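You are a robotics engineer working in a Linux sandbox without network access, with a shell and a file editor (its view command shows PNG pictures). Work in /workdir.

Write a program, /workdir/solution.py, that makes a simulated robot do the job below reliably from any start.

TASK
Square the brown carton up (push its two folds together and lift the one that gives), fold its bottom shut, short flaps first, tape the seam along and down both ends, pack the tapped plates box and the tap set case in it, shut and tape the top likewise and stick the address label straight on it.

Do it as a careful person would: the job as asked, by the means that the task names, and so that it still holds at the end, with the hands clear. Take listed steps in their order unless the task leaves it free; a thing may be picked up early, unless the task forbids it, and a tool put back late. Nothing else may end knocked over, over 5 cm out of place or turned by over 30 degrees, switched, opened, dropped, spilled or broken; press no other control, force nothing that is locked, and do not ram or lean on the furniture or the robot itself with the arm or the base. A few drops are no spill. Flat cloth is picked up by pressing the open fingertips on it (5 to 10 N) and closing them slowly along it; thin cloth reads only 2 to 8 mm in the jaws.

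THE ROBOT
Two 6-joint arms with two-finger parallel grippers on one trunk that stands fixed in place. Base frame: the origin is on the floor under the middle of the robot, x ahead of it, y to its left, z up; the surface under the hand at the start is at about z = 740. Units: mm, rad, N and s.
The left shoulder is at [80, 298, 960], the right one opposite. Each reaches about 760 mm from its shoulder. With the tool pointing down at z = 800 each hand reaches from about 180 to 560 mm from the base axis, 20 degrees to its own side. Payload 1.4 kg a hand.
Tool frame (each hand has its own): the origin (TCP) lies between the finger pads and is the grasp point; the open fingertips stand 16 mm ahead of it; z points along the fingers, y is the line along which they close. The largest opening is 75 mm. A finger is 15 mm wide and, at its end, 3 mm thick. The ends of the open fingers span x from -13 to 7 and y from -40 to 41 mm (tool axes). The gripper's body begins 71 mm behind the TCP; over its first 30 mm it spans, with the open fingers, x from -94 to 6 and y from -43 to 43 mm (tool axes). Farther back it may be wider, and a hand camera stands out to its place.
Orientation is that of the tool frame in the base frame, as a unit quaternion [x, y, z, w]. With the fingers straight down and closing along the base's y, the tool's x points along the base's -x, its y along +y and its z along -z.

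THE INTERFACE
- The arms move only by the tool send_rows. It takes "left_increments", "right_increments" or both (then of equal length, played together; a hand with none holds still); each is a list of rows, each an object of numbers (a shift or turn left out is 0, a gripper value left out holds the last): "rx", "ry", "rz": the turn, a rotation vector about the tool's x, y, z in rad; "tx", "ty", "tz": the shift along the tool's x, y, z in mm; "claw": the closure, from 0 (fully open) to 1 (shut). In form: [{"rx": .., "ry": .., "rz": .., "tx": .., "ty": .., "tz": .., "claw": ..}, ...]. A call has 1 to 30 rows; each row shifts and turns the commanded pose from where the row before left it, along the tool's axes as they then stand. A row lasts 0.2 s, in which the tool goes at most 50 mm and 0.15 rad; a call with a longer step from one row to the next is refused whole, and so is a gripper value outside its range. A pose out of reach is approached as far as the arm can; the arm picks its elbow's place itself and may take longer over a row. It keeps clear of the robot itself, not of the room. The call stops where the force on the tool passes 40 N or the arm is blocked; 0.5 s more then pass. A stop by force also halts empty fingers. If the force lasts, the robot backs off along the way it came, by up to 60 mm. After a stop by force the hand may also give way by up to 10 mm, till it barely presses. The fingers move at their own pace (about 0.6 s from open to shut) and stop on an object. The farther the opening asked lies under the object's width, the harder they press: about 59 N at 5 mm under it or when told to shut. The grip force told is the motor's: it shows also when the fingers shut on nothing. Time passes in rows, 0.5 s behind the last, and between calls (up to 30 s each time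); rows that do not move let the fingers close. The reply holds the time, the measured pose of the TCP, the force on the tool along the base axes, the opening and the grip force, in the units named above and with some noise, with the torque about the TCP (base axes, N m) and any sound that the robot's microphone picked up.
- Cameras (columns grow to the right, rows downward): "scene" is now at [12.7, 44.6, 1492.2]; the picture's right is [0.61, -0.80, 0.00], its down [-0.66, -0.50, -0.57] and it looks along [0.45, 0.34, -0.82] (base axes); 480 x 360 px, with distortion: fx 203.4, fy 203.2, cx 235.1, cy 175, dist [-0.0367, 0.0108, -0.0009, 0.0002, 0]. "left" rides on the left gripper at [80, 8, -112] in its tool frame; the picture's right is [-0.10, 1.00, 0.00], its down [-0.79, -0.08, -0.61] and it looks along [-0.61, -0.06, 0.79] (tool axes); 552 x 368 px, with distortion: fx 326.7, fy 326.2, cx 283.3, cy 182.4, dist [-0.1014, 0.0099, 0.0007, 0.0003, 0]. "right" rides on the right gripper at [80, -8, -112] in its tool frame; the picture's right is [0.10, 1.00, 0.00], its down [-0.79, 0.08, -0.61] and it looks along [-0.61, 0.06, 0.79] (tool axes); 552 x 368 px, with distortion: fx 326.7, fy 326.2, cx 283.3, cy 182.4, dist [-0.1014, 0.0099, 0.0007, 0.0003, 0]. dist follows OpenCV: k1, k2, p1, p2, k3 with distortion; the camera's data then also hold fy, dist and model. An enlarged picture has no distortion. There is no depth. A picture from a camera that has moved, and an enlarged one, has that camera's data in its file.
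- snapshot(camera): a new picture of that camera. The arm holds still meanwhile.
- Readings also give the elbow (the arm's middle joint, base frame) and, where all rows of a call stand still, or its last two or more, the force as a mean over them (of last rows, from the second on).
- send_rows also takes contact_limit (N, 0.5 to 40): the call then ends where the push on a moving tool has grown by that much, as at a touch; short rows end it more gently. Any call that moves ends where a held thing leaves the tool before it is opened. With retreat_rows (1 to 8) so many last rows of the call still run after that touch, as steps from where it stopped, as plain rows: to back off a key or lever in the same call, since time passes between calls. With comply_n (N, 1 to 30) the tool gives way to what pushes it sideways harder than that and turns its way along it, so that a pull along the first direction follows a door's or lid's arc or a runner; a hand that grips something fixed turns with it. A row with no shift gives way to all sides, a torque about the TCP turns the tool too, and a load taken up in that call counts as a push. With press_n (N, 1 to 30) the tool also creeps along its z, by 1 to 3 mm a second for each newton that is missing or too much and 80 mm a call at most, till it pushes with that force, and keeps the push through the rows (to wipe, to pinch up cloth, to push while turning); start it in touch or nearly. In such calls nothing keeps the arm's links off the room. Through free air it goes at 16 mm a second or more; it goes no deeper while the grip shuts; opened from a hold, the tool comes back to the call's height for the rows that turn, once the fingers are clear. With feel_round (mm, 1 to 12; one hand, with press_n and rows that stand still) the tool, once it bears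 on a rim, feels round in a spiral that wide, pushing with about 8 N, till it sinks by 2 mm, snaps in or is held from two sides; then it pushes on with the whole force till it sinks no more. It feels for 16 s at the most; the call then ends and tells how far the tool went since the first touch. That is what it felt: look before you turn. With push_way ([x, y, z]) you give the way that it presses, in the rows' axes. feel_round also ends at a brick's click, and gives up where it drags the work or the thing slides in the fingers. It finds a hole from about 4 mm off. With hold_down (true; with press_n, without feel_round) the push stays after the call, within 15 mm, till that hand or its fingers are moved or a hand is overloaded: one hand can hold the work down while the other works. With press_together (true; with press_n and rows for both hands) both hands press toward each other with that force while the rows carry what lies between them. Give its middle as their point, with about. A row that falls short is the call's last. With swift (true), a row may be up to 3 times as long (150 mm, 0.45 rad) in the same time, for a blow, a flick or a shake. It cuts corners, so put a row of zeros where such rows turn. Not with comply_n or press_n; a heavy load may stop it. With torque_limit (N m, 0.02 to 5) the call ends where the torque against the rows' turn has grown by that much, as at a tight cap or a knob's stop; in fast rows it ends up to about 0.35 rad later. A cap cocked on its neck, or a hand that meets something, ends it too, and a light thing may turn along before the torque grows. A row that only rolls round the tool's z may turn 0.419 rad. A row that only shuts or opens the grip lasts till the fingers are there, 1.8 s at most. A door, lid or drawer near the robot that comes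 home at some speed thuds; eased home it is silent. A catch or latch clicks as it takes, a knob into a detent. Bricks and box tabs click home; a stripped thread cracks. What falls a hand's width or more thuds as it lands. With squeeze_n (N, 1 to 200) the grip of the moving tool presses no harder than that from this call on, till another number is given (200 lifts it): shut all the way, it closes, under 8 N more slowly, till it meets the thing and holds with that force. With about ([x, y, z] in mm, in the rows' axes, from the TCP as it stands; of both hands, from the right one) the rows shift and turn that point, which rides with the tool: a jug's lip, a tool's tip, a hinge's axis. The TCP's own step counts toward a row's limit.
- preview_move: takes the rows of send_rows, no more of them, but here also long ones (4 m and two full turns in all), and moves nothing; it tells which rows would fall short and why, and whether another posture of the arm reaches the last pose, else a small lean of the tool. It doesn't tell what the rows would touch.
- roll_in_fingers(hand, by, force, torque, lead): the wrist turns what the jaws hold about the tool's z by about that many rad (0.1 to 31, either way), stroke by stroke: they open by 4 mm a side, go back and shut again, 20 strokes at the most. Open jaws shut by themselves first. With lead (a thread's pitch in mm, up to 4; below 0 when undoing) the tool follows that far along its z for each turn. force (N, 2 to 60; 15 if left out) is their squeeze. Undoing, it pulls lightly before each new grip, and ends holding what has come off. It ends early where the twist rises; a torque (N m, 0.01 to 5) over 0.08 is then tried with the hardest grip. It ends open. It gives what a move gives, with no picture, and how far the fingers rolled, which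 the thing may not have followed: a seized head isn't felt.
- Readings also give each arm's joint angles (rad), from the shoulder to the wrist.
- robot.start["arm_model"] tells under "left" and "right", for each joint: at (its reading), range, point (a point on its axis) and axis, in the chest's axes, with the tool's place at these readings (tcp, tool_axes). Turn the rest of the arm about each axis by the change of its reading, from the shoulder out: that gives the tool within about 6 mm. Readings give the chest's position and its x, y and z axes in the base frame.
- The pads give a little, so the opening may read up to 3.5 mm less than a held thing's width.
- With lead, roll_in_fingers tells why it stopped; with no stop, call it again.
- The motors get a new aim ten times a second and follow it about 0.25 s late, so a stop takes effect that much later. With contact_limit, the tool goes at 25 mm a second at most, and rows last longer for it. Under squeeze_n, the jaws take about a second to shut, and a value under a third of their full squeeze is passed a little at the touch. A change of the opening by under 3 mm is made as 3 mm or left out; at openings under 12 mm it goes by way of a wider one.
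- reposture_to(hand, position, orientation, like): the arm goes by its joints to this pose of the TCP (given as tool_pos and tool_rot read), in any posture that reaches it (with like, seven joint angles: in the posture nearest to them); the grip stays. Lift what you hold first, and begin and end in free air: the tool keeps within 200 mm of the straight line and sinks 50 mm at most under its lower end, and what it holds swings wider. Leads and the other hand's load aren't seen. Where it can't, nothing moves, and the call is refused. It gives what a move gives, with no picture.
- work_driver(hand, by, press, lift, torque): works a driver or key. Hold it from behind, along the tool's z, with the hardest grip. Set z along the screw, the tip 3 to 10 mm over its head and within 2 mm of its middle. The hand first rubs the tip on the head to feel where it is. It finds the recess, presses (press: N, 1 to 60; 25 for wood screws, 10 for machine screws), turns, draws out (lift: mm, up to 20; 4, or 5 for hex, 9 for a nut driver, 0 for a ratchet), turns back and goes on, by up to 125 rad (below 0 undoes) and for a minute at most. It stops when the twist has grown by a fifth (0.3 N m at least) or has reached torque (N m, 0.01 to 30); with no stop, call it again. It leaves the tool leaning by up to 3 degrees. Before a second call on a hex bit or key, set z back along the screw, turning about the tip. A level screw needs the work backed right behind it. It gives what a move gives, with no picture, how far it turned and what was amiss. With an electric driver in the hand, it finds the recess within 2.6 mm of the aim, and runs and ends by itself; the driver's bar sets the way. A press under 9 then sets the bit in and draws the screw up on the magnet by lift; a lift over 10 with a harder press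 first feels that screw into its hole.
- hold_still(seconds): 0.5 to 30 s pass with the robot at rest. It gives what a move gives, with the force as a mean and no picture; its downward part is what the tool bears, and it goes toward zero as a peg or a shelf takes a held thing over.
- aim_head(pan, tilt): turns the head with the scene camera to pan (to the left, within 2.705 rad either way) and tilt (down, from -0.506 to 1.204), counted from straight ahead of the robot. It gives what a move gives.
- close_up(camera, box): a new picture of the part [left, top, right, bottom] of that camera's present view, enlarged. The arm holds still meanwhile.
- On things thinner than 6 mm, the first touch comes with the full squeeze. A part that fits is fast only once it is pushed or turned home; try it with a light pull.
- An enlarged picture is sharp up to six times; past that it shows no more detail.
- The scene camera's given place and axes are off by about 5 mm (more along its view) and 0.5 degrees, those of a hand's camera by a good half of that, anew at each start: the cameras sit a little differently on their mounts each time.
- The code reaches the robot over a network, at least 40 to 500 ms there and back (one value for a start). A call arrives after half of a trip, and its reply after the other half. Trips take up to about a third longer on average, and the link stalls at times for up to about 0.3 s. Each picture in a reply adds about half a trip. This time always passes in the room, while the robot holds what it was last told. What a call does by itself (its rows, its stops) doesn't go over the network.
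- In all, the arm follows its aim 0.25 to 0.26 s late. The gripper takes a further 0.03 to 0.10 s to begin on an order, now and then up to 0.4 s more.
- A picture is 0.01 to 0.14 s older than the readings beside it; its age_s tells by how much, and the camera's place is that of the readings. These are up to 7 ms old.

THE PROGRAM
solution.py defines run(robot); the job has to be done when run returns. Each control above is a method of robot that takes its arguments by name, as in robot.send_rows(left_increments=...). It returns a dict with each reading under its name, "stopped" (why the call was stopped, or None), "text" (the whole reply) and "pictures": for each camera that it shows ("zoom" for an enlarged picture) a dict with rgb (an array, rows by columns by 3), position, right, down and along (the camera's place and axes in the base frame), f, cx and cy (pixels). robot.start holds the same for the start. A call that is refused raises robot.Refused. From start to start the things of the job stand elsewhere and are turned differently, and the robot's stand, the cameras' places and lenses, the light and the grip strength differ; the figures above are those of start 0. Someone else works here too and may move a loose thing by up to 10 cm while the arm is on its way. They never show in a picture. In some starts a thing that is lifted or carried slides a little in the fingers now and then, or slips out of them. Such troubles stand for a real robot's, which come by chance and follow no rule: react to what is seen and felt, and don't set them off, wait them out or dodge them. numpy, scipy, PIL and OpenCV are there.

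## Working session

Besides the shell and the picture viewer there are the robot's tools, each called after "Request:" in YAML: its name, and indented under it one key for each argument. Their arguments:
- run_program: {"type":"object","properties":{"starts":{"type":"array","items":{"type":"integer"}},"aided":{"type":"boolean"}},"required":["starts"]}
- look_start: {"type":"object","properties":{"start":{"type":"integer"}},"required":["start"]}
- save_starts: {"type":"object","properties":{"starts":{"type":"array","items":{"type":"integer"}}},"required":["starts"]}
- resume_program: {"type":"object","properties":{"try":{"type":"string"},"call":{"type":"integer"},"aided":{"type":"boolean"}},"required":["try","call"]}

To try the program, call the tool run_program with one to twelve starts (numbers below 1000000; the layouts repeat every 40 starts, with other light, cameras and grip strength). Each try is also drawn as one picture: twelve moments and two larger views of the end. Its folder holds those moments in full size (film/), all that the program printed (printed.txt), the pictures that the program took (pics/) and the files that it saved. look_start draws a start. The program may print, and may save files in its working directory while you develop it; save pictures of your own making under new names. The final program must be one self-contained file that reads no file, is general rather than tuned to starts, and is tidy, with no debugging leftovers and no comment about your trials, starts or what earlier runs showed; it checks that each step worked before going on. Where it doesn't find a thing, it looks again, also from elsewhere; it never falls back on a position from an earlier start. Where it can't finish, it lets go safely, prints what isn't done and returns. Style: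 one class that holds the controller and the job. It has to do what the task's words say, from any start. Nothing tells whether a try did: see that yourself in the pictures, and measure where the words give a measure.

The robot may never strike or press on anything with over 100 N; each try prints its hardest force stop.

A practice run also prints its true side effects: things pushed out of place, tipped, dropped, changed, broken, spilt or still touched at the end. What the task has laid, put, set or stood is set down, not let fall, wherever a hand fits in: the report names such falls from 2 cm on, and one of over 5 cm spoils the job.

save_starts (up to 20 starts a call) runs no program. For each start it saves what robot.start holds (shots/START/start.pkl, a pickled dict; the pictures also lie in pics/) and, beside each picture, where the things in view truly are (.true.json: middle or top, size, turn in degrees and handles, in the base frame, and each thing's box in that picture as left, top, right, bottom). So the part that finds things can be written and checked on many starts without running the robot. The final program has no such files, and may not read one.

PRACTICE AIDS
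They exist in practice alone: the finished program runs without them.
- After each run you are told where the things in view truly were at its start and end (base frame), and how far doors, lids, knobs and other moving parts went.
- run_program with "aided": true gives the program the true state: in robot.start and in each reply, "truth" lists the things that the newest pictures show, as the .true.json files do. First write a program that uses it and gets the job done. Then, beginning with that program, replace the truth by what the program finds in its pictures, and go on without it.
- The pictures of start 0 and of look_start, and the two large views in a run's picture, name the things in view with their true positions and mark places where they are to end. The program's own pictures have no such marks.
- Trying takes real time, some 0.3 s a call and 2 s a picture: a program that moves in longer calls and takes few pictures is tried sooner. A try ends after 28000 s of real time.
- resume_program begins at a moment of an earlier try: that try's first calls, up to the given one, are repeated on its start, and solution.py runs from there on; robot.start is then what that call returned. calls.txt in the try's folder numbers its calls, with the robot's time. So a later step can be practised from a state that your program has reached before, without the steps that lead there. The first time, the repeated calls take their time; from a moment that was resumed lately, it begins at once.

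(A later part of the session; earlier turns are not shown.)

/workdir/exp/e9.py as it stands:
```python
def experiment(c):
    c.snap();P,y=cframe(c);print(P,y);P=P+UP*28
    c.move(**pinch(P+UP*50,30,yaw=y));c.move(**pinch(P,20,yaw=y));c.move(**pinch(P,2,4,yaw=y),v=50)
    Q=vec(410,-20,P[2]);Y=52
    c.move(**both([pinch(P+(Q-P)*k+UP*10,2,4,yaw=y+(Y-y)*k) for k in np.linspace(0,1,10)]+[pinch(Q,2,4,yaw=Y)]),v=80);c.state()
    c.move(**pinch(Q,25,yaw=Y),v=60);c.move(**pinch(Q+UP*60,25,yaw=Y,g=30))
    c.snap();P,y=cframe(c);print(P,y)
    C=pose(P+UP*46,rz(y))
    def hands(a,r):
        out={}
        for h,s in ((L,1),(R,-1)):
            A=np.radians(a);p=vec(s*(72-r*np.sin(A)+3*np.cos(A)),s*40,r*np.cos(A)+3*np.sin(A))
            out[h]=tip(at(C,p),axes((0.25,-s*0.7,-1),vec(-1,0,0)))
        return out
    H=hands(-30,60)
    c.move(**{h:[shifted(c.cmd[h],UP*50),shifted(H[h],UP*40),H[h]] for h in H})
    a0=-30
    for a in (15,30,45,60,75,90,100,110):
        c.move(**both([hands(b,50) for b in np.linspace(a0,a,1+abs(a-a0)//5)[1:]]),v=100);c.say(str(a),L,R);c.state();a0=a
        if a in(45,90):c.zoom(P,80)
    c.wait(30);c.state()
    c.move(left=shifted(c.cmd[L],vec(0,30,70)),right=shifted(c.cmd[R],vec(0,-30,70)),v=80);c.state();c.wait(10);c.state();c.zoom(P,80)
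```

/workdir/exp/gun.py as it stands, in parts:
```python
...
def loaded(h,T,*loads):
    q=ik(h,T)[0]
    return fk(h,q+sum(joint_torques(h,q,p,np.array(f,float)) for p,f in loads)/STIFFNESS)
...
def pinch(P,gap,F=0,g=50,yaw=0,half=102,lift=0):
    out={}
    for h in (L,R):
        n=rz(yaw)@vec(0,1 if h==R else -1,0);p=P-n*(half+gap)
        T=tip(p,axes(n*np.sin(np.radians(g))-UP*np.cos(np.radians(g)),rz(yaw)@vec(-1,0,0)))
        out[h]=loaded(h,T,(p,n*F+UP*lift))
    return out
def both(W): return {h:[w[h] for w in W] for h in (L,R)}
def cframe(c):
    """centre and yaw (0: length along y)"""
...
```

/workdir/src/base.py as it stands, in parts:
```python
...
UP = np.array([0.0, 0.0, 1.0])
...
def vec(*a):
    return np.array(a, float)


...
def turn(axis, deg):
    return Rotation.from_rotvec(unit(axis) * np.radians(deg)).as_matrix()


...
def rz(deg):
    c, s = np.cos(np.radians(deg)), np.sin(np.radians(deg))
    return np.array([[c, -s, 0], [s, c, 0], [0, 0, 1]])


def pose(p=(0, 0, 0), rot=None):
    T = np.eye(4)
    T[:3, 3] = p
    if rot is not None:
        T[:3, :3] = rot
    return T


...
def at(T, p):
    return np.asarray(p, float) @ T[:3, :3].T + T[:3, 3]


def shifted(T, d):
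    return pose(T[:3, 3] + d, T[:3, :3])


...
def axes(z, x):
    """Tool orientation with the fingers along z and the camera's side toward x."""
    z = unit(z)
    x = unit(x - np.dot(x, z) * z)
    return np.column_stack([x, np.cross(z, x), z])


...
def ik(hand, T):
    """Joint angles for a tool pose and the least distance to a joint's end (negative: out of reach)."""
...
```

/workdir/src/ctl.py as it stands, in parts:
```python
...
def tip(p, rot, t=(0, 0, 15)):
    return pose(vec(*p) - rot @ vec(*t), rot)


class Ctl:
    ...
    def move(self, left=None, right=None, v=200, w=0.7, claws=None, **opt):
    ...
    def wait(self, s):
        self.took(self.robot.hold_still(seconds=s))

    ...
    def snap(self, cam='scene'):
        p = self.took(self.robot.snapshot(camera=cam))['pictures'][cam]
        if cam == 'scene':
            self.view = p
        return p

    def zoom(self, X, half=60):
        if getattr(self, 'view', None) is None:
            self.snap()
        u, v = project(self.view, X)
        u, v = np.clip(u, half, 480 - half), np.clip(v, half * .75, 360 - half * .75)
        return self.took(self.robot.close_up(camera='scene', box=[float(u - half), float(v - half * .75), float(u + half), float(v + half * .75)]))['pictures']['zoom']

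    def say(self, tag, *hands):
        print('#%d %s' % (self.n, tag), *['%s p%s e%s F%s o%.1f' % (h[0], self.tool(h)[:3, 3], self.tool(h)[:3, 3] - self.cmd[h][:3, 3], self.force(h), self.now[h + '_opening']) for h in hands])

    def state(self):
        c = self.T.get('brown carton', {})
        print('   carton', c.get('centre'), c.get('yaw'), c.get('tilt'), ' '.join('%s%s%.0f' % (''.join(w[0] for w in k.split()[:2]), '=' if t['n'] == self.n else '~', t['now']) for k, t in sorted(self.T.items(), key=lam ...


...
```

Request:
resume_program:
  try: "015_start19"
  call: 74
  aided: true

```text
start 19: the program ran to its end; ended at 173 s after 6 calls; force stops 0; side effects: carton right is still touched; carton left is still touched; picture: runs/016_start19/film.png
truly, at the start (base frame, mm): brown carton middle [412.0, -10.0, 742.0], turned -90.0 degrees; tapped plates box middle [283.0, 189.0, 762.0], turned 40.0 degrees; brown carton inside top [372.0, -10.0, 813.0], turned -90.0 degrees; tap set case middle [418.0, 320.0, 754.0], turned 0.0 degrees; address label middle [572.0, 240.0, 815.0], turned -90.0 degrees; brown carton front bottom flap middle [331.0, -10.0, 742.0], turned to 0.0 degrees (shut 90.0, open 0.0); brown carton back bottom flap middle [331.0, -150.0, 751.0], turned to 0.0 degrees (shut 90.0, open 0.0); brown carton left bottom flap middle [335.0, 20.0, 748.0], turned to 0.0 degrees (shut 90.0, open 0.0); brown carton left wall middle [412.0, 20.0, 748.0], turned to 2.0 degrees (shut 90.0, open 0.0); brown carton back wall middle [412.0, -150.0, 751.0], turned to 178.0 degrees (shut 90.0, open 0.0); brown carton left top flap middle [489.0, 20.0, 748.0], turned to 0.0 degrees (shut 90.0, open 0.0); brown carton front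 top flap middle [493.0, -10.0, 742.0], turned to 0.0 degrees (shut 90.0, open 0.0); brown carton back top flap middle [493.0, -150.0, 751.0], turned to 0.0 degrees (shut 90.0, open 0.0); label feeder middle [598.0, 240.0, 777.0], turned -90.0 degrees; red tape gun middle [451.0, -376.0, 769.0], turned 10.0 degrees; thick washer middle [103.0, 501.0, 774.0], turned 0.0 degrees
truly, at the end (base frame, mm): brown carton middle [333.0, -46.0, 861.0], turned -64.0 degrees; tapped plates box middle [283.0, 189.0, 762.0], turned 40.0 degrees; brown carton inside top [396.0, -15.0, 902.0], turned -64.0 degrees; tap set case middle [418.0, 320.0, 754.0], turned 0.0 degrees; address label middle [572.0, 240.0, 815.0], turned -90.0 degrees; brown carton left wall middle [354.0, 75.0, 860.0], turned to 88.0 degrees (shut 90.0, open 0.0); brown carton right wall middle [443.0, -109.0, 864.0], turned to 88.0 degrees (shut 90.0, open 0.0); brown carton right bottom flap middle [427.0, -77.0, 914.0], turned to 75.2 degrees (shut 90.0, open 0.0); brown carton left bottom flap middle [367.0, 42.0, 907.0], turned to 83.9 degrees (shut 90.0, open 0.0); brown carton left top flap middle [356.0, 75.0, 783.0], turned to -1.3 degrees (shut 90.0, open 0.0); brown carton right top flap middle [444.0, -109.0, 787.0], turned to 1.1 degrees (shut 90.0, open 0.0); brown carton back wall middle [464.0, 12.0, 864.0], turned to 92.0 degrees (shut 90.0, open 0.0); brown carton back bottom flap middle [462.0, 13.0, 945.0], turned to -1.4 degrees (shut 90.0, open 0.0); brown carton front bottom flap middle [329.0, -46.0, 942.0], turned to -1.4 degrees (shut 90.0, open 0.0); brown carton back top flap middle [463.0, 10.0, 783.0], turned to 5.8 degrees (shut 90.0, open 0.0); brown carton front top flap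 middle [336.0, -47.0, 779.0], turned to 1.3 degrees (shut 90.0, open 0.0)
truly, parts that move: brown carton front bottom flap turns from 90 (shut) to 0 (open) degrees: 0 at the start, -3.4 to 0.2 on the way, -1.4 at the end; brown carton back bottom flap turns from 90 (shut) to 0 (open) degrees: 0 at the start, -3.9 to 3.2 on the way, -1.4 at the end; brown carton left bottom flap turns from 90 (shut) to 0 (open) degrees: 0 at the start, 0 to 139.5 on the way, 83.9 at the end; brown carton left wall turns from 90 (shut) to 0 (open) degrees: 2 at the start, 2 to 91.8 on the way, 88 at the end; brown carton back wall turns from 90 (shut) to 0 (open) degrees: 178 at the start, 88.2 to 178 on the way, 92 at the end; brown carton left top flap turns from 90 (shut) to 0 (open) degrees: 0 at the start, -1.3 to 1.3 on the way, -1.3 at the end; brown carton front top flap turns from 90 (shut) to 0 (open) degrees: 0 at the start, -2.8 to 1.3 on the way, 1.3 at the end; brown carton back top flap turns from 90 (shut) to 0 (open) degrees: 0 at the start, 0 to 19.3 on the way, 5.8 at the end
[392.  -12.5 856. ] 8.48894388050472
  UNREACH right [ 393.6 -117.9  888.5] [ 16.6  79.8  13.8 122.9  39.1 -49. ]
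  #5  ['right hand out of reach, approached as far as the arm can: row 5 (row 5: joint 4 at its end (1 is at the shoulder); short by 9.0 mm and 0.087 rad)']
#5 STOPPED l p[344.9  86.9 899.4] e[0. 0. 0.] F[-0.6  4.3 -0.9] o0.0 r p[ 442.8 -120.7  901.6] e[0. 0. 0.] F[ 1.4 -3.4 -0.1] o0.0
   carton [333.0, -46.0, 861.0] -64.0 89 bb=-1 fb=-1 lb=84 rb=75 bt=6 ft=1 lt=-1 rt=1 bw=92 lw=88 rw=88
```

```bash
cd /workdir && python3 - <<'EOF'
s=open('exp/gun.py').read()
s=s.replace("T=tip(p,axes(n*np.sin(np.radians(g))-UP*np.cos(np.radians(g)),rz(yaw)@vec(-1,0,0)))\n        out[h]=loaded(h,T,(p,n*F+UP*lift))","far=(yaw>0)==(h==R);a=yaw*0.2 if far else yaw*0.7;m=rz(a-yaw)@n\n        T=tip(p,axes(m*np.sin(np.radians(g))-UP*np.cos(np.radians(g)),rz(a)@vec(-1,0,0)))\n        out[h]=loaded(h,T,(p,n*F+UP*lift))")
open('exp/gun.py','w').write(s)
EOF
./mk -r 15 -1 exp/gun.py exp/e9.py
```

```text
resume 015_start19 74
```

Request:
resume_program:
  try: "015_start19"
  call: 74
  aided: true

```text
start 19: the program ran to its end; ended at 177 s after 8 calls; force stops 0; side effects: none; picture: runs/017_start19/film.png
truly, at the start (base frame, mm): brown carton middle [412.0, -10.0, 742.0], turned -90.0 degrees; tapped plates box middle [283.0, 189.0, 762.0], turned 40.0 degrees; brown carton inside top [372.0, -10.0, 813.0], turned -90.0 degrees; tap set case middle [418.0, 320.0, 754.0], turned 0.0 degrees; address label middle [572.0, 240.0, 815.0], turned -90.0 degrees; brown carton front bottom flap middle [331.0, -10.0, 742.0], turned to 0.0 degrees (shut 90.0, open 0.0); brown carton back bottom flap middle [331.0, -150.0, 751.0], turned to 0.0 degrees (shut 90.0, open 0.0); brown carton left bottom flap middle [335.0, 20.0, 748.0], turned to 0.0 degrees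 (shut 90.0, open 0.0); brown carton left wall middle [412.0, 20.0, 748.0], turned to 2.0 degrees (shut 90.0, open 0.0); brown carton back wall middle [412.0, -150.0, 751.0], turned to 178.0 degrees (shut 90.0, open 0.0); brown carton left top flap middle [489.0, 20.0, 748.0], turned to 0.0 degrees (shut 90.0, open 0.0); brown carton front top flap middle [493.0, -10.0, 742.0], turned to 0.0 degrees (shut 90.0, open 0.0); brown carton back top flap middle [493.0, -150.0, 751.0], turned to 0.0 degrees (shut 90.0, open 0.0); label feeder middle [598.0, 240.0, 777.0], turned -90.0 degrees; red tape gun middle [451.0, -376.0, 769.0], turned 10.0 degrees; thick washer middle [103.0, 501.0, 774.0], turned 0.0 degrees
truly, at the end (base frame, mm): brown carton middle [366.0, -73.0, 856.0], turned -38.0 degrees; tapped plates box middle [283.0, 189.0, 762.0], turned 40.0 degrees; brown carton inside top [410.0, -17.0, 896.0], turned -38.0 degrees; tap set case middle [418.0, 320.0, 754.0], turned 0.0 degrees; address label middle [572.0, 240.0, 815.0], turned -90.0 degrees; brown carton right bottom flap middle [467.0, -59.0, 907.0], turned to 75.2 degrees (shut 90.0, open 0.0); brown carton right wall middle [493.0, -82.0, 856.0], turned to 87.2 degrees (shut 90.0, open 0.0); brown carton left bottom flap middle [359.0, 21.0, 902.0], turned to 84.0 degrees (shut 90.0, open 0.0); brown carton left wall middle [333.0, 44.0, 856.0], turned to 87.2 degrees (shut 90.0, open 0.0); brown carton front bottom flap middle [365.0, -74.0, 938.0], turned to -1.4 degrees (shut 90.0, open 0.0); brown carton back bottom flap middle [460.0, 36.0, 938.0], turned to -1.4 degrees (shut 90.0, open 0.0); brown carton right top flap middle [492.0, -82.0, 779.0], turned to 1.1 degrees (shut 90.0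, open 0.0); brown carton back wall middle [460.0, 35.0, 856.0], turned to 92.8 degrees (shut 90.0, open 0.0); brown carton left top flap middle [332.0, 44.0, 779.0], turned to -1.3 degrees (shut 90.0, open 0.0); brown carton front top flap middle [366.0, -73.0, 775.0], turned to 1.2 degrees (shut 90.0, open 0.0); brown carton back top flap middle [457.0, 32.0, 775.0], turned to 5.8 degrees (shut 90.0, open 0.0)
truly, parts that move: brown carton front bottom flap turns from 90 (shut) to 0 (open) degrees: 0 at the start, -1.4 to 0 on the way, -1.4 at the end; brown carton back bottom flap turns from 90 (shut) to 0 (open) degrees: 0 at the start, -1.4 to 0 on the way, -1.4 at the end; brown carton left bottom flap turns from 90 (shut) to 0 (open) degrees: 0 at the start, 0 to 84 on the way, 84 at the end; brown carton left wall turns from 90 (shut) to 0 (open) degrees: 2 at the start, 2 to 87.2 on the way, 87.2 at the end; brown carton back wall turns from 90 (shut) to 0 (open) degrees: 178 at the start, 92.8 to 178 on the way, 92.8 at the end; brown carton left top flap turns from 90 (shut) to 0 (open) degrees: 0 at the start, -1.3 to 0 on the way, -1.3 at the end; brown carton front top flap turns from 90 (shut) to 0 (open) degrees: 0 at the start, 0 to 1.3 on the way, 1.2 at the end; brown carton back top flap turns from 90 (shut) to 0 (open) degrees: 0 at the start, 0 to 5.8 on the way, 5.8 at the end
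[392.  -12.5 856. ] 8.48894388050472
   carton [368.0, -74.0, 856.0] -38.0 90 bb=-1 fb=-1 lb=84 rb=75 bt=6 ft=1 lt=-1 rt=1 bw=93 lw=87 rw=87
  UNREACH right [ 508.6 -110.   892.8] [ 8.  77.3 13.8 91.8 49.9 -3.7]
  UNREACH right [ 485.  -111.8  945.4] [13.3 66.8 13.8 97.8 30.   3.4]
  #7  ['right hand out of reach, approached as far as the arm can: row 3 (row 3: joint 4 at its end (1 is at the shoulder); short by 10.0 mm and 0.052 rad)']
#7 STOPPED l p[305.5  62.5 957.5] e[0. 0. 0.] F[-0.8  0.3 -0.5] o0.0 r p[ 486.5 -110.2  934.8] e[0. 0. 0.] F[ 2.1 -0.4  0.4] o0.0
   carton [366.0, -73.0, 856.0] -38.0 90 bb=-1 fb=-1 lb=84 rb=75 bt=6 ft=1 lt=-1 rt=1 bw=93 lw=87 rw=87
```

```bash
cd /workdir && cat >> src/base.py <<'EOF'


TIP = vec(0, 0, 15)


def eased(hand, T):
    """The pose leant outward about the fingertips as far as the arm needs to reach it in comfort."""
    p = at(T, TIP)
    side = np.cross(p - vec(60, 300 if hand == L else -300, 960), UP)
    for lean in range(60):
        rot = turn(side, lean) @ T[:3, :3]
        leant = pose(p - rot @ TIP, rot)
        q = ik(hand, leant)[0]
        if q[2] > 0.7 and q[3] < 1.47:
            break
    return leant
EOF
sed -i 's/out\[h\]=loaded(h,T,(p,n\*F+UP\*lift))/out[h]=loaded(h,eased(h,T),(p,n*F+UP*lift))/' exp/gun.py
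sed -i 's/out\[h\]=tip(at(C,p),axes((0.25,-s\*0.7,-1),vec(-1,0,0)))/out[h]=eased(h,tip(at(C,p),axes((0.25,-s*0.7,-1),vec(-1,0,0))))/; s/\[shifted(c.cmd\[h\],UP\*50),shifted(H\[h\],UP\*40),H\[h\]\]/[eased(h,shifted(c.cmd[h],UP*50)),eased(h,shifted(H[h],UP*40)),H[h]]/' exp/e9.py
./mk -r 15 -1 exp/gun.py exp/e9.py
```

```text
resume 015_start19 74
```

Request:
resume_program:
  try: "015_start19"
  call: 74
  aided: true

```text
start 19: the program ran to its end; ended at 193 s after 20 calls; force stops 1, the hardest at 42 N; side effects: carton is still touched; carton back is still touched; carton front bottom is still touched; picture: runs/018_start19/film.png
truly, at the start (base frame, mm): brown carton middle [412.0, -10.0, 742.0], turned -90.0 degrees; tapped plates box middle [283.0, 189.0, 762.0], turned 40.0 degrees; brown carton inside top [372.0, -10.0, 813.0], turned -90.0 degrees; tap set case middle [418.0, 320.0, 754.0], turned 0.0 degrees; address label middle [572.0, 240.0, 815.0], turned -90.0 degrees; brown carton front bottom flap middle [331.0, -10.0, 742.0], turned to 0.0 degrees (shut 90.0, open 0.0); brown carton back bottom flap middle [331.0, -150.0, 751.0], turned to 0.0 degrees (shut 90.0, open 0.0); brown carton left bottom flap middle [335.0, 20.0, 748.0], turned to 0.0 degrees (shut 90.0, open 0.0); brown carton left wall middle [412.0, 20.0, 748.0], turned to 2.0 degrees (shut 90.0, open 0.0); brown carton back wall middle [412.0, -150.0, 751.0], turned to 178.0 degrees (shut 90.0, open 0.0); brown carton left top flap middle [489.0, 20.0, 748.0], turned to 0.0 degrees (shut 90.0, open 0.0); brown carton front top flap middle [493.0, -10.0, 742.0], turned to 0.0 degrees (shut 90.0, open 0.0); brown carton back top flap middle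 [493.0, -150.0, 751.0], turned to 0.0 degrees (shut 90.0, open 0.0); label feeder middle [598.0, 240.0, 777.0], turned -90.0 degrees; red tape gun middle [451.0, -376.0, 769.0], turned 10.0 degrees; thick washer middle [103.0, 501.0, 774.0], turned 0.0 degrees
truly, at the end (base frame, mm): brown carton middle [422.0, -105.0, 856.0], turned -5.0 degrees; tapped plates box middle [283.0, 189.0, 762.0], turned 40.0 degrees; brown carton inside top [428.0, -33.0, 896.0], turned -5.0 degrees; tap set case middle [418.0, 320.0, 754.0], turned 0.0 degrees; address label middle [572.0, 240.0, 815.0], turned -90.0 degrees; brown carton back bottom flap middle [440.0, 37.0, 938.0], turned to 0.9 degrees (shut 90.0, open 0.0); brown carton front bottom flap middle [422.0, -102.0, 938.0], turned to 3.8 degrees (shut 90.0, open 0.0); brown carton back wall middle [440.0, 38.0, 856.0], turned to 92.5 degrees (shut 90.0, open 0.0); brown carton left bottom flap middle [365.0, -29.0, 902.0], turned to 83.7 degrees (shut 90.0, open 0.0); brown carton front top flap middle [422.0, -104.0, 775.0], turned to 1.8 degrees (shut 90.0, open 0.0); brown carton right bottom flap middle [498.0, -38.0, 907.0], turned to 75.2 degrees (shut 90.0, open 0.0); brown carton left wall middle [330.0, -24.0, 856.0], turned to 87.5 degrees (shut 90.0, open 0.0); brown carton right wall middle [532.0, -43.0, 856.0], turned to 87.5 degrees (shut 90.0, open 0.0); brown carton back top flap middle [440.0, 39.0, 775.0], turned to -2.4 degrees (shut 90.0, open 0.0); brown carton left top flap middle [329.0, -24.0, 779.0], turned to -1.3 degrees (shut 90.0, open 0.0); brown carton right top flap middle [532.0, -43.0, 779.0], turned to 1.1 degrees (shut 90.0, open 0.0)
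truly, parts that move: brown carton front bottom flap turns from 90 (shut) to 0 (open) degrees: 0 at the start, -1.4 to 13 on the way, 3.8 at the end; brown carton back bottom flap turns from 90 (shut) to 0 (open) degrees: 0 at the start, -1.4 to 6 on the way, 0.9 at the end; brown carton left bottom flap turns from 90 (shut) to 0 (open) degrees: 0 at the start, 0 to 84 on the way, 83.7 at the end; brown carton left wall turns from 90 (shut) to 0 (open) degrees: 2 at the start, 2 to 88.6 on the way, 87.5 at the end; brown carton back wall turns from 90 (shut) to 0 (open) degrees: 178 at the start, 91.5 to 178 on the way, 92.5 at the end; brown carton left top flap turns from 90 (shut) to 0 (open) degrees: 0 at the start, -1.3 to 0 on the way, -1.3 at the end; brown carton front top flap turns from 90 (shut) to 0 (open) degrees: 0 at the start, -0.2 to 8.5 on the way, 1.8 at the end; brown carton back top flap turns from 90 (shut) to 0 (open) degrees: 0 at the start, -2.4 to 6.9 on the way, -2.4 at the end
[392.  -12.5 856. ] 8.48894388050472
   carton [369.0, -74.0, 856.0] -38.0 90 bb=-1 fb=-1 lb=84 rb=75 bt=6 ft=1 lt=-1 rt=1 bw=93 lw=87 rw=87
[413. -17. 856.] 52.56839702158943
#10 15 l p[417.1  67.2 960.2] e[ 1.2  2.3 -2.9] F[0.1 0.7 0.5] o0.0 r p[ 402.6 -101.4  961.2] e[-1.5 -2.5 -1.9] F[-2.  -2.3  0.7] o0.0
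   carton [391.0, -86.0, 856.0] -23.0 90 bb=2 fb=3 lb=84 rb=75 bt=6 ft=1 lt=-1 rt=1 bw=92 lw=88 rw=88
#11 30 l p[410.2  61.1 953.9] e[ 1.8  6.  -4.9] F[1.3 4.6 0.6] o0.0 r p[409.7 -95.9 953.9] e[-1.9 -6.8 -4.9] F[-1.6 -4.9  0.8] o0.0
   carton [412.0, -92.0, 856.0] -11.0 90 bb=4 fb=7 lb=84 rb=75 bt=6 ft=1 lt=-1 rt=1 bw=92 lw=88 rw=88
#12 45 l p[407.5  58.5 945.5] e[ 5.7 12.  -6. ] F[3.  7.2 2.6] o0.0 r p[414.  -92.4 945.8] e[ -4.2 -11.9  -5.7] F[-2.3 -8.5  3.9] o0.0
   carton [418.0, -92.0, 856.0] -9.0 90 bb=6 fb=13 lb=84 rb=75 bt=6 ft=1 lt=-1 rt=1 bw=92 lw=88 rw=88
#14 60 l p[406.5  59.3 933.2] e[ 9.9 19.6 -8.4] F[ 2.7 10.9  5.3] o0.0 r p[415.5 -92.6 933.5] e[ -7.9 -18.9  -8.1] F[ -2.6 -12.4   7.8] o0.0
   carton [418.0, -91.0, 856.0] -9.0 90 bb=6 fb=12 lb=84 rb=75 bt=7 ft=-0 lt=-1 rt=1 bw=92 lw=89 rw=89
#15 75 l p[403.7  59.2 921.6] e[10.6 24.  -8.3] F[ 2.5 16.1 12. ] o0.0 r p[417.6 -93.4 920.4] e[ -9.3 -24.2  -9.5] F[ -2.3 -12.6   6.3] o0.0
   carton [420.0, -89.0, 856.0] -7.0 90 bb=1 fb=4 lb=84 rb=75 bt=7 ft=0 lt=-1 rt=1 bw=92 lw=88 rw=88
#16 90 l p[402.3  52.8 918.9] e[10.7 19.6  1.9] F[-0.9 19.8 24.8] o0.0 r p[417.4 -99.3 901.9] e[-11.  -32.1 -15.1] F[ -2.8 -15.3   5.7] o0.0
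   carton [419.0, -96.0, 856.0] -6.0 90 bb=1 fb=2 lb=84 rb=75 bt=2 ft=5 lt=-1 rt=1 bw=93 lw=87 rw=87
#18 100 l p[401.3  49.1 915.3] e[ 9.6 15.7  7. ] F[-2.4 21.8 29.2] o0.0 r p[ 417.3 -102.8  892.8] e[-10.9 -35.4 -15.5] F[ -1.4 -17.5   6.7] o0.0
   carton [419.0, -101.0, 856.0] -6.0 90 bb=1 fb=2 lb=84 rb=75 bt=-2 ft=8 lt=-1 rt=1 bw=93 lw=87 rw=87
  #19 stopped in row 2 (left hand): the force on the tool passed its limit at 42 N (the readings are from after the  []
#19 STOPPED l p[403.6  48.9 921.3] e[0. 0. 0.] F[-1.1  4.3 11.2] o0.0 r p[ 413.9 -110.8  889.3] e[0. 0. 0.] F[-0.3 -0.8 -0.8] o0.0
   carton [421.0, -105.0, 856.0] -5.0 90 bb=1 fb=3 lb=84 rb=75 bt=-2 ft=2 lt=-1 rt=1 bw=92 lw=88 rw=88
```

```bash
cd /workdir && cat > exp/e8.py <<'EOF'
def experiment(c):
    c.snap();P,y=cframe(c);print(P,y);C=pose(P+UP*42,rz(y))
    def hands(a,r):
        out={}
        for h,s in ((L,1),(R,-1)):
            A=np.radians(a);p=vec(0,s*(102-r*np.sin(A)+3*np.cos(A)),r*np.cos(A)+3*np.sin(A))
            out[h]=eased(h,C@tip(p,axes((0.45,-s*np.interp(a,[60,130],[0.4,0.1]),-1),vec(-1,0,0))))
        return out
    c.move(**hands(-25,60),claws={L:0,R:0})
    a0=-25
    fl=lambda:print('    ',[c.T[k+' bottom flap']['now'] for k in ('left','right','front','back')],c.now['time_s'])
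    for a,t in ((90,0),(120,0),(140,0),(55,0),(140,0),(55,0),(140,30),(60,0),(140,30),(60,0),(155,0),(165,10),(70,10)):
        c.move(**both([hands(b,50) for b in np.linspace(a0,a,1+abs(a-a0)//10)[1:]]),v=100);a0=a
        if a>80:c.say(str(a),L,R)
        if t:c.wait(t)
        fl()
    c.move(**{h:eased(h,shifted(c.cmd[h],UP*90)) for h in (L,R)},v=80);c.state();c.zoom(P,80)
EOF
./mk -r 14 -1 exp/gun.py exp/e8.py
```

```text
resume 014_start19 56
```

Request:
resume_program:
  try: "014_start19"
  call: 56
  aided: true

```text
start 19: the program ran to its end; ended at 236 s after 21 calls; force stops 0; side effects: none; picture: runs/019_start19/film.png
truly, at the start (base frame, mm): brown carton middle [412.0, -10.0, 742.0], turned -90.0 degrees; tapped plates box middle [283.0, 189.0, 762.0], turned 40.0 degrees; brown carton inside top [372.0, -10.0, 813.0], turned -90.0 degrees; tap set case middle [418.0, 320.0, 754.0], turned 0.0 degrees; address label middle [572.0, 240.0, 815.0], turned -90.0 degrees; brown carton front bottom flap middle [331.0, -10.0, 742.0], turned to 0.0 degrees (shut 90.0, open 0.0); brown carton back bottom flap middle [331.0, -150.0, 751.0], turned to 0.0 degrees (shut 90.0, open 0.0); brown carton left bottom flap middle [335.0, 20.0, 748.0], turned to 0.0 degrees (shut 90.0, open 0.0); brown carton left wall middle [412.0, 20.0, 748.0], turned to 2.0 degrees (shut 90.0, open 0.0); brown carton back wall middle [412.0, -150.0, 751.0], turned to 178.0 degrees (shut 90.0, open 0.0); brown carton left top flap middle [489.0, 20.0, 748.0], turned to 0.0 degrees (shut 90.0, open 0.0); brown carton front top flap middle [493.0, -10.0, 742.0], turned to 0.0 degrees (shut 90.0, open 0.0); brown carton back top flap middle [493.0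, -150.0, 751.0], turned to 0.0 degrees (shut 90.0, open 0.0); label feeder middle [598.0, 240.0, 777.0], turned -90.0 degrees; red tape gun middle [451.0, -376.0, 769.0], turned 10.0 degrees; thick washer middle [103.0, 501.0, 774.0], turned 0.0 degrees
truly, at the end (base frame, mm): brown carton middle [310.0, -11.0, 856.0], turned -87.0 degrees; tapped plates box middle [283.0, 189.0, 762.0], turned 40.0 degrees; brown carton inside top [382.0, -8.0, 896.0], turned -87.0 degrees; tap set case middle [418.0, 320.0, 754.0], turned 0.0 degrees; address label middle [572.0, 240.0, 815.0], turned -90.0 degrees; brown carton left bottom flap middle [377.0, 55.0, 900.0], turned to 87.2 degrees (shut 90.0, open 0.0); brown carton front bottom flap middle [311.0, -11.0, 938.0], turned to 1.3 degrees (shut 90.0, open 0.0); brown carton right bottom flap middle [386.0, -77.0, 899.0], turned to 88.0 degrees (shut 90.0, open 0.0); brown carton back bottom flap middle [455.0, -11.0, 938.0], turned to -1.4 degrees (shut 90.0, open 0.0); brown carton left wall middle [377.0, 91.0, 856.0], turned to 87.3 degrees (shut 90.0, open 0.0); brown carton right wall middle [387.0, -113.0, 856.0], turned to 87.3 degrees (shut 90.0, open 0.0); brown carton back wall middle [454.0, -11.0, 856.0], turned to 92.7 degrees (shut 90.0, open 0.0); brown carton left top flap middle [377.0, 90.0, 779.0], turned to 1.3 degrees (shut 90.0, open 0.0); brown carton right top flap middle [386.0, -113.0, 779.0], turned to -0.0 degrees (shut 90.0, open 0.0); brown carton front top flap middle [310.0, -11.0, 775.0], turned to -0.3 degrees (shut 90.0, open 0.0); brown carton back top flap middle [453.0, -11.0, 775.0], turned to 1.5 degrees (shut 90.0, open 0.0)
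truly, parts that move: brown carton front bottom flap turns from 90 (shut) to 0 (open) degrees: 0 at the start, -1.5 to 6.8 on the way, 1.3 at the end; brown carton back bottom flap turns from 90 (shut) to 0 (open) degrees: 0 at the start, -1.5 to 0 on the way, -1.4 at the end; brown carton left bottom flap turns from 90 (shut) to 0 (open) degrees: 0 at the start, 0 to 143.3 on the way, 87.2 at the end; brown carton left wall turns from 90 (shut) to 0 (open) degrees: 2 at the start, 2 to 87.3 on the way, 87.3 at the end; brown carton back wall turns from 90 (shut) to 0 (open) degrees: 178 at the start, 92.7 to 178 on the way, 92.7 at the end; brown carton left top flap turns from 90 (shut) to 0 (open) degrees: 0 at the start, 0 to 1.3 on the way, 1.3 at the end; brown carton front top flap turns from 90 (shut) to 0 (open) degrees: 0 at the start, -1 to 0.6 on the way, -0.3 at the end; brown carton back top flap turns from 90 (shut) to 0 (open) degrees: 0 at the start, 0 to 2.2 on the way, 1.5 at the end
[380. -11. 856.] 3.3664606634298053
#3 90 l p[372.6  49.8 915.2] e[1.8 5.6 0.9] F[-0.9  2.5  3.4] o0.0 r p[379.4 -73.7 915.9] e[ 2.1 -6.8  1.6] F[-0.2 -2.8  3.5] o0.0
     [98.7, 95.6, -1.5, -1.5] 124.9
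#4 120 l p[375.3  44.3 892.6] e[ 4.9 -3.4  3.4] F[-0.7  0.4  2.9] o0.0 r p[379.9 -68.2 893.1] e[2.5 2.2 3.9] F[-0.6  0.2  2.2] o0.0
     [123.7, 121.6, -1.5, -1.5] 126.3
#5 140 l p[375.3  48.1 879.8] e[ 5.5 -9.3  4.6] F[ 0.8 -2.3  4.1] o0.0 r p[380.8 -72.5 880.2] e[2.9 7.7 5. ] F[0.6 2.6 2.9] o0.0
     [136.1, 134.9, -1.5, -1.5] 127.5
     [70.7, 69.6, -1.4, -1.5] 129.8
#7 140 l p[374.6  48.1 879.1] e[ 4.8 -9.3  3.9] F[ 0.  -1.9  3.5] o0.0 r p[380.3 -73.6 878.5] e[2.4 6.6 3.3] F[0.2 1.  2.9] o0.0
     [136.5, 137.2, -1.4, -1.5] 132.2
     [74.4, 73.9, -0.9, -1.5] 134.6
#9 140 l p[373.   48.6 878.7] e[ 3.2 -8.8  3.5] F[-1.7 -1.2  1.7] o0.0 r p[380.5 -74.1 879.1] e[2.6 6.1 3.9] F[0.1 1.3 2.7] o0.0
     [137.4, 136.8, -0.9, -1.5] 167.8
     [83.1, 82.4, -0.9, -1.5] 170.2
#12 140 l p[373.3  49.3 878.4] e[ 3.5 -8.1  3.2] F[ 0.1 -1.3  2.5] o0.0 r p[380.3 -73.7 878.3] e[2.4 6.5 3.1] F[-0.8  0.7  2.1] o0.0
     [137.9, 137.4, -0.9, -1.4] 203.5
     [83.3, 83.0, -0.7, -1.4] 205.8
#15 155 l p[374.9  50.7 876.1] e[  5.7 -17.3   8.5] F[-1.6 -4.8 10.6] o0.0 r p[381.4 -76.2 875. ] e[ 2.9 14.5  7.4] F[-0.4  5.4  7. ] o0.0
     [138.5, 139.9, 1.3, -1.4] 208.4
#16 165 l p[375.6  54.8 874.1] e[  6.9 -21.2  10. ] F[-0.1 -4.5  7.6] o0.0 r p[382.9 -80.1 872.8] e[ 3.9 18.6  8.7] F[-0.3  5.2  8.1] o0.0
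     [143.3, 144.8, 6.8, -1.4] 220.2
     [87.2, 88.0, 1.3, -1.4] 233.5
   carton [310.0, -11.0, 856.0] -87.0 90 bb=-1 fb=1 lb=87 rb=88 bt=2 ft=-0 lt=1 rt=-0 bw=93 lw=87 rw=87
```

```bash
cd /workdir
sed -i 's/,s\*40,r\*np.cos/,0,r*np.cos/; s/c.wait(30)/c.wait(10)/; s/(15,30,45,60,75,90,100,110)/(15,30,45,60,75,90,100)/' exp/e9.py
./mk -r 19 -1 exp/gun.py exp/e9.py
```

```text
resume 019_start19 77
```

Request:
resume_program:
  try: "019_start19"
  call: 77
  aided: true

```text
start 19: the program ran to its end; ended at 285 s after 22 calls; force stops 0; side effects: none; picture: runs/020_start19/film.png
truly, at the start (base frame, mm): brown carton middle [412.0, -10.0, 742.0], turned -90.0 degrees; tapped plates box middle [283.0, 189.0, 762.0], turned 40.0 degrees; brown carton inside top [372.0, -10.0, 813.0], turned -90.0 degrees; tap set case middle [418.0, 320.0, 754.0], turned 0.0 degrees; address label middle [572.0, 240.0, 815.0], turned -90.0 degrees; brown carton front bottom flap middle [331.0, -10.0, 742.0], turned to 0.0 degrees (shut 90.0, open 0.0); brown carton back bottom flap middle [331.0, -150.0, 751.0], turned to 0.0 degrees (shut 90.0, open 0.0); brown carton left bottom flap middle [335.0, 20.0, 748.0], turned to 0.0 degrees (shut 90.0, open 0.0); brown carton left wall middle [412.0, 20.0, 748.0], turned to 2.0 degrees (shut 90.0, open 0.0); brown carton back wall middle [412.0, -150.0, 751.0], turned to 178.0 degrees (shut 90.0, open 0.0); brown carton left top flap middle [489.0, 20.0, 748.0], turned to 0.0 degrees (shut 90.0, open 0.0); brown carton front top flap middle [493.0, -10.0, 742.0], turned to 0.0 degrees (shut 90.0, open 0.0); brown carton back top flap middle [493.0, -150.0, 751.0], turned to 0.0 degrees (shut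 90.0, open 0.0); label feeder middle [598.0, 240.0, 777.0], turned -90.0 degrees; red tape gun middle [451.0, -376.0, 769.0], turned 10.0 degrees; thick washer middle [103.0, 501.0, 774.0], turned 0.0 degrees
truly, at the end (base frame, mm): brown carton middle [330.0, -109.0, 856.0], turned -42.0 degrees; tapped plates box middle [283.0, 189.0, 762.0], turned 40.0 degrees; brown carton inside top [379.0, -56.0, 896.0], turned -42.0 degrees; tap set case middle [418.0, 320.0, 754.0], turned 0.0 degrees; address label middle [572.0, 240.0, 815.0], turned -90.0 degrees; brown carton back bottom flap middle [422.0, 0.0, 938.0], turned to 1.5 degrees (shut 90.0, open 0.0); brown carton front bottom flap middle [346.0, -92.0, 929.0], turned to 40.8 degrees (shut 90.0, open 0.0); brown carton right bottom flap middle [424.0, -100.0, 899.0], turned to 88.2 degrees (shut 90.0, open 0.0); brown carton left bottom flap middle [329.0, -8.0, 900.0], turned to 87.1 degrees (shut 90.0, open 0.0); brown carton back wall middle [423.0, 1.0, 856.0], turned to 87.7 degrees (shut 90.0, open 0.0); brown carton right wall middle [452.0, -123.0, 856.0], turned to 92.3 degrees (shut 90.0, open 0.0); brown carton left wall middle [301.0, 15.0, 856.0], turned to 92.3 degrees (shut 90.0, open 0.0); brown carton back top flap middle [423.0, 1.0, 775.0], turned to -1.3 degrees (shut 90.0, open 0.0); brown carton right top flap middle [452.0, -123.0, 779.0], turned to -0.0 degrees (shut 90.0, open 0.0); brown carton front top flap middle [331.0, -108.0, 775.0], turned to 1.7 degrees (shut 90.0, open 0.0); brown carton left top flap middle [302.0, 14.0, 779.0], turned to 1.3 degrees (shut 90.0, open 0.0)
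truly, parts that move: brown carton front bottom flap turns from 90 (shut) to 0 (open) degrees: 0 at the start, -1.5 to 81.4 on the way, 40.8 at the end; brown carton back bottom flap turns from 90 (shut) to 0 (open) degrees: 0 at the start, -1.5 to 13.8 on the way, 1.5 at the end; brown carton left bottom flap turns from 90 (shut) to 0 (open) degrees: 0 at the start, 0 to 143.3 on the way, 87.1 at the end; brown carton left wall turns from 90 (shut) to 0 (open) degrees: 2 at the start, 2 to 92.3 on the way, 92.3 at the end; brown carton back wall turns from 90 (shut) to 0 (open) degrees: 178 at the start, 87.7 to 178 on the way, 87.7 at the end; brown carton left top flap turns from 90 (shut) to 0 (open) degrees: 0 at the start, 0 to 1.3 on the way, 1.3 at the end; brown carton front top flap turns from 90 (shut) to 0 (open) degrees: 0 at the start, -1 to 5.1 on the way, 1.7 at the end; brown carton back top flap turns from 90 (shut) to 0 (open) degrees: 0 at the start, -1.6 to 2.2 on the way, -1.3 at the end
[382. -11. 856.] 2.806370251788252
   carton [368.0, -71.0, 856.0] -38.0 90 bb=-1 fb=1 lb=87 rb=88 bt=1 ft=-0 lt=1 rt=-0 bw=93 lw=87 rw=87
[414. -16. 856.] 51.77956794514995
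#10 15 l p[456.4  46.4 959.9] e[ 7.1  5.3 -3.2] F[2.4 2.9 1.9] o0.0 r p[365.4 -77.3 958.5] e[-7.3 -4.2 -4.6] F[-2.9 -4.   1.2] o0.0
   carton [368.0, -70.0, 856.0] -39.0 90 bb=6 fb=8 lb=87 rb=88 bt=1 ft=-0 lt=1 rt=-0 bw=93 lw=87 rw=87
#11 30 l p[455.7  41.7 955.9] e[14.  10.3 -2.9] F[4.1 6.6 2.7] o0.0 r p[366.1 -73.5 953.5] e[-14.2 -10.1  -5.3] F[-4.  -5.7  2.1] o0.0
   carton [368.0, -69.0, 856.0] -39.0 90 bb=10 fb=12 lb=87 rb=88 bt=1 ft=-0 lt=1 rt=-0 bw=93 lw=87 rw=87
#12 45 l p[456.6  37.3 950.2] e[21.6 14.4 -1.3] F[5.6 8.8 5.2] o0.0 r p[365.6 -69.  944.5] e[-21.4 -14.1  -7. ] F[-7.2 -9.2  4.7] o0.0
   carton [368.0, -69.0, 856.0] -39.0 90 bb=14 fb=20 lb=88 rb=88 bt=1 ft=-0 lt=1 rt=-0 bw=93 lw=87 rw=87
#14 60 l p[458.9  32.4 942.5] e[29.2 16.2  0.9] F[ 5.8 10.9  7. ] o0.0 r p[369.  -62.2 936.1] e[-23.3 -14.   -5.5] F[-5.2 -9.7  6.5] o0.0
   carton [366.0, -71.0, 856.0] -39.0 90 bb=14 fb=48 lb=89 rb=88 bt=-1 ft=2 lt=1 rt=-0 bw=93 lw=87 rw=87
#15 75 l p[455.4  23.2 929.6] e[29.3 11.5 -0.3] F[5.2 6.  0.4] o0.0 r p[376.2 -51.6 927.7] e[-19.6  -7.9  -2.2] F[-3.9 -4.1  6.7] o0.0
   carton [354.0, -80.0, 856.0] -42.0 90 bb=6 fb=81 lb=89 rb=89 bt=-2 ft=5 lt=1 rt=-0 bw=91 lw=89 rw=89
#16 90 l p[429.2  10.2 917. ] e[ 4.6  0.5 -0. ] F[0.2 0.2 0.8] o0.0 r p[396.7 -38.9 920.9] e[-0.7  2.8  3.9] F[0.1 1.3 2. ] o0.0
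   carton [330.0, -103.0, 856.0] -43.0 90 bb=1 fb=66 lb=87 rb=89 bt=-2 ft=2 lt=1 rt=-0 bw=88 lw=92 rw=92
#18 100 l p[427.1  10.2 908. ] e[ 2.4  0.3 -0.3] F[-1.1 -0.1 -0.1] o0.0 r p[398.6 -38.  913.9] e[1.4 3.9 5.6] F[1.  1.3 2.2] o0.0
   carton [329.0, -105.0, 856.0] -43.0 90 bb=2 fb=72 lb=88 rb=89 bt=-2 ft=3 lt=1 rt=-0 bw=88 lw=92 rw=92
   carton [329.0, -105.0, 856.0] -43.0 90 bb=2 fb=72 lb=88 rb=89 bt=-2 ft=3 lt=1 rt=-0 bw=88 lw=92 rw=92
   carton [330.0, -109.0, 856.0] -42.0 90 bb=2 fb=41 lb=87 rb=88 bt=-1 ft=2 lt=1 rt=-0 bw=88 lw=92 rw=92
   carton [330.0, -109.0, 856.0] -42.0 90 bb=2 fb=41 lb=87 rb=88 bt=-1 ft=2 lt=1 rt=-0 bw=88 lw=92 rw=92
```

```bash
cd /workdir
cat >> exp/gun.py <<'EOF'
def flaps(c,end='bottom'): print('     flaps',[c.T[k+' '+end+' flap']['now'] for k in ('left','right','front','back')],c.T['brown carton']['centre'],c.T['brown carton']['yaw'],c.T['brown carton']['tilt'])
def carry(c,Q,Y,up=28):
    c.snap();P,y=cframe(c);P=P+UP*up;Q=vec(*Q,P[2])
    c.move(**pinch(P+UP*70,30,yaw=y),claws={L:0,R:0});c.move(**pinch(P,20,yaw=y));c.move(**pinch(P,2,4,yaw=y),v=50)
    c.move(**both([pinch(P+(Q-P)*k+UP*10,2,4,yaw=y+(Y-y)*k) for k in np.linspace(0,1,10)]+[pinch(Q,2,4,yaw=Y)]),v=80)
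    c.move(**pinch(Q,25,yaw=Y),v=60);c.move(**pinch(Q+UP*110,25,yaw=Y,g=30))
def fold(c,C,h,half,M0,goal,rot,end='bottom',steps=(20,45,70)):
    """C: frame at hinge height, +x toward the flap to fold"""
    o=L if h==R else R
    def hands(a,gap=0):
        A=np.radians(a);r=np.interp(a,[45,90],[58,50]);n=C[:3,:3]@vec(-np.cos(A),0,-np.sin(A))
        p=at(C,(half-r*np.sin(A),0,r*np.cos(A)))-n*3
        F=n*M0*np.interp(a,[0,17,50,90],[0,1,0.95,0.55])/r
        b=at(C,(-half-3-gap,0,-16))
        return {h:loaded(h,eased(h,tip(p,rot[h](a))),(p,F)),o:loaded(o,eased(o,tip(b,rot[o](0))),(b,-F*(1,1,0)*(a<90)))}
    H=hands(-20,20)
    c.move(**{k:[eased(k,shifted(H[k],UP*(C[2,3]+95-at(H[k],TIP)[2]))),H[k]] for k in H},claws={L:0,R:0});c.move(**hands(0),v=60);a0=0
    for a in steps+(goal,):
        c.move(**both([hands(b) for b in np.linspace(a0,a,1+abs(a-a0)//5)[1:]]),v=100);c.say(str(a),h,o);flaps(c,end);a0=a
    c.wait(8)
    c.move(**{h:[hands(b,20)[h] for b in range(goal,89,-15)]+[eased(h,shifted(hands(90)[h],UP*100))],o:[hands(90,20)[o],eased(o,shifted(hands(90,20)[o],UP*110))]},v=100);flaps(c,end)
SG={L:1,R:-1}
def shorts(c,goal,end='bottom'):
    for h in (L,R):
        c.snap();P,y=cframe(c)
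        fold(c,pose(P+UP*42,rz(y+90*SG[h])),h,102,400,goal,{k:lambda a,k=k:rz(y)@axes((0.45,-SG[k]*np.interp(a,[0,60,120],[1.2,0.6,0.15]),-1),vec(-1,0,0)) for k in SG},end)
def longs(c,goal,end='bottom'):
    for h in (L,R):
        c.snap();P,y=cframe(c)
        fold(c,pose(P+UP*46,rz(y+(0 if h==L else 180))),h,72,600,goal,{k:lambda a,k=k:axes((0.2 if k==L else 0.6,-SG[k]*np.interp(a,[0,90],[1.2,0.6]),-1),vec(-1,0,0)) for k in SG},end)
EOF
cat > exp/e10.py <<'EOF'
def experiment(c):
    shorts(c,120);carry(c,(410,-20),52);longs(c,95);c.zoom(vec(410,-20,880),70)
EOF
./mk -r 14 -1 exp/gun.py exp/e10.py
```

```text
resume 014_start19 56
```

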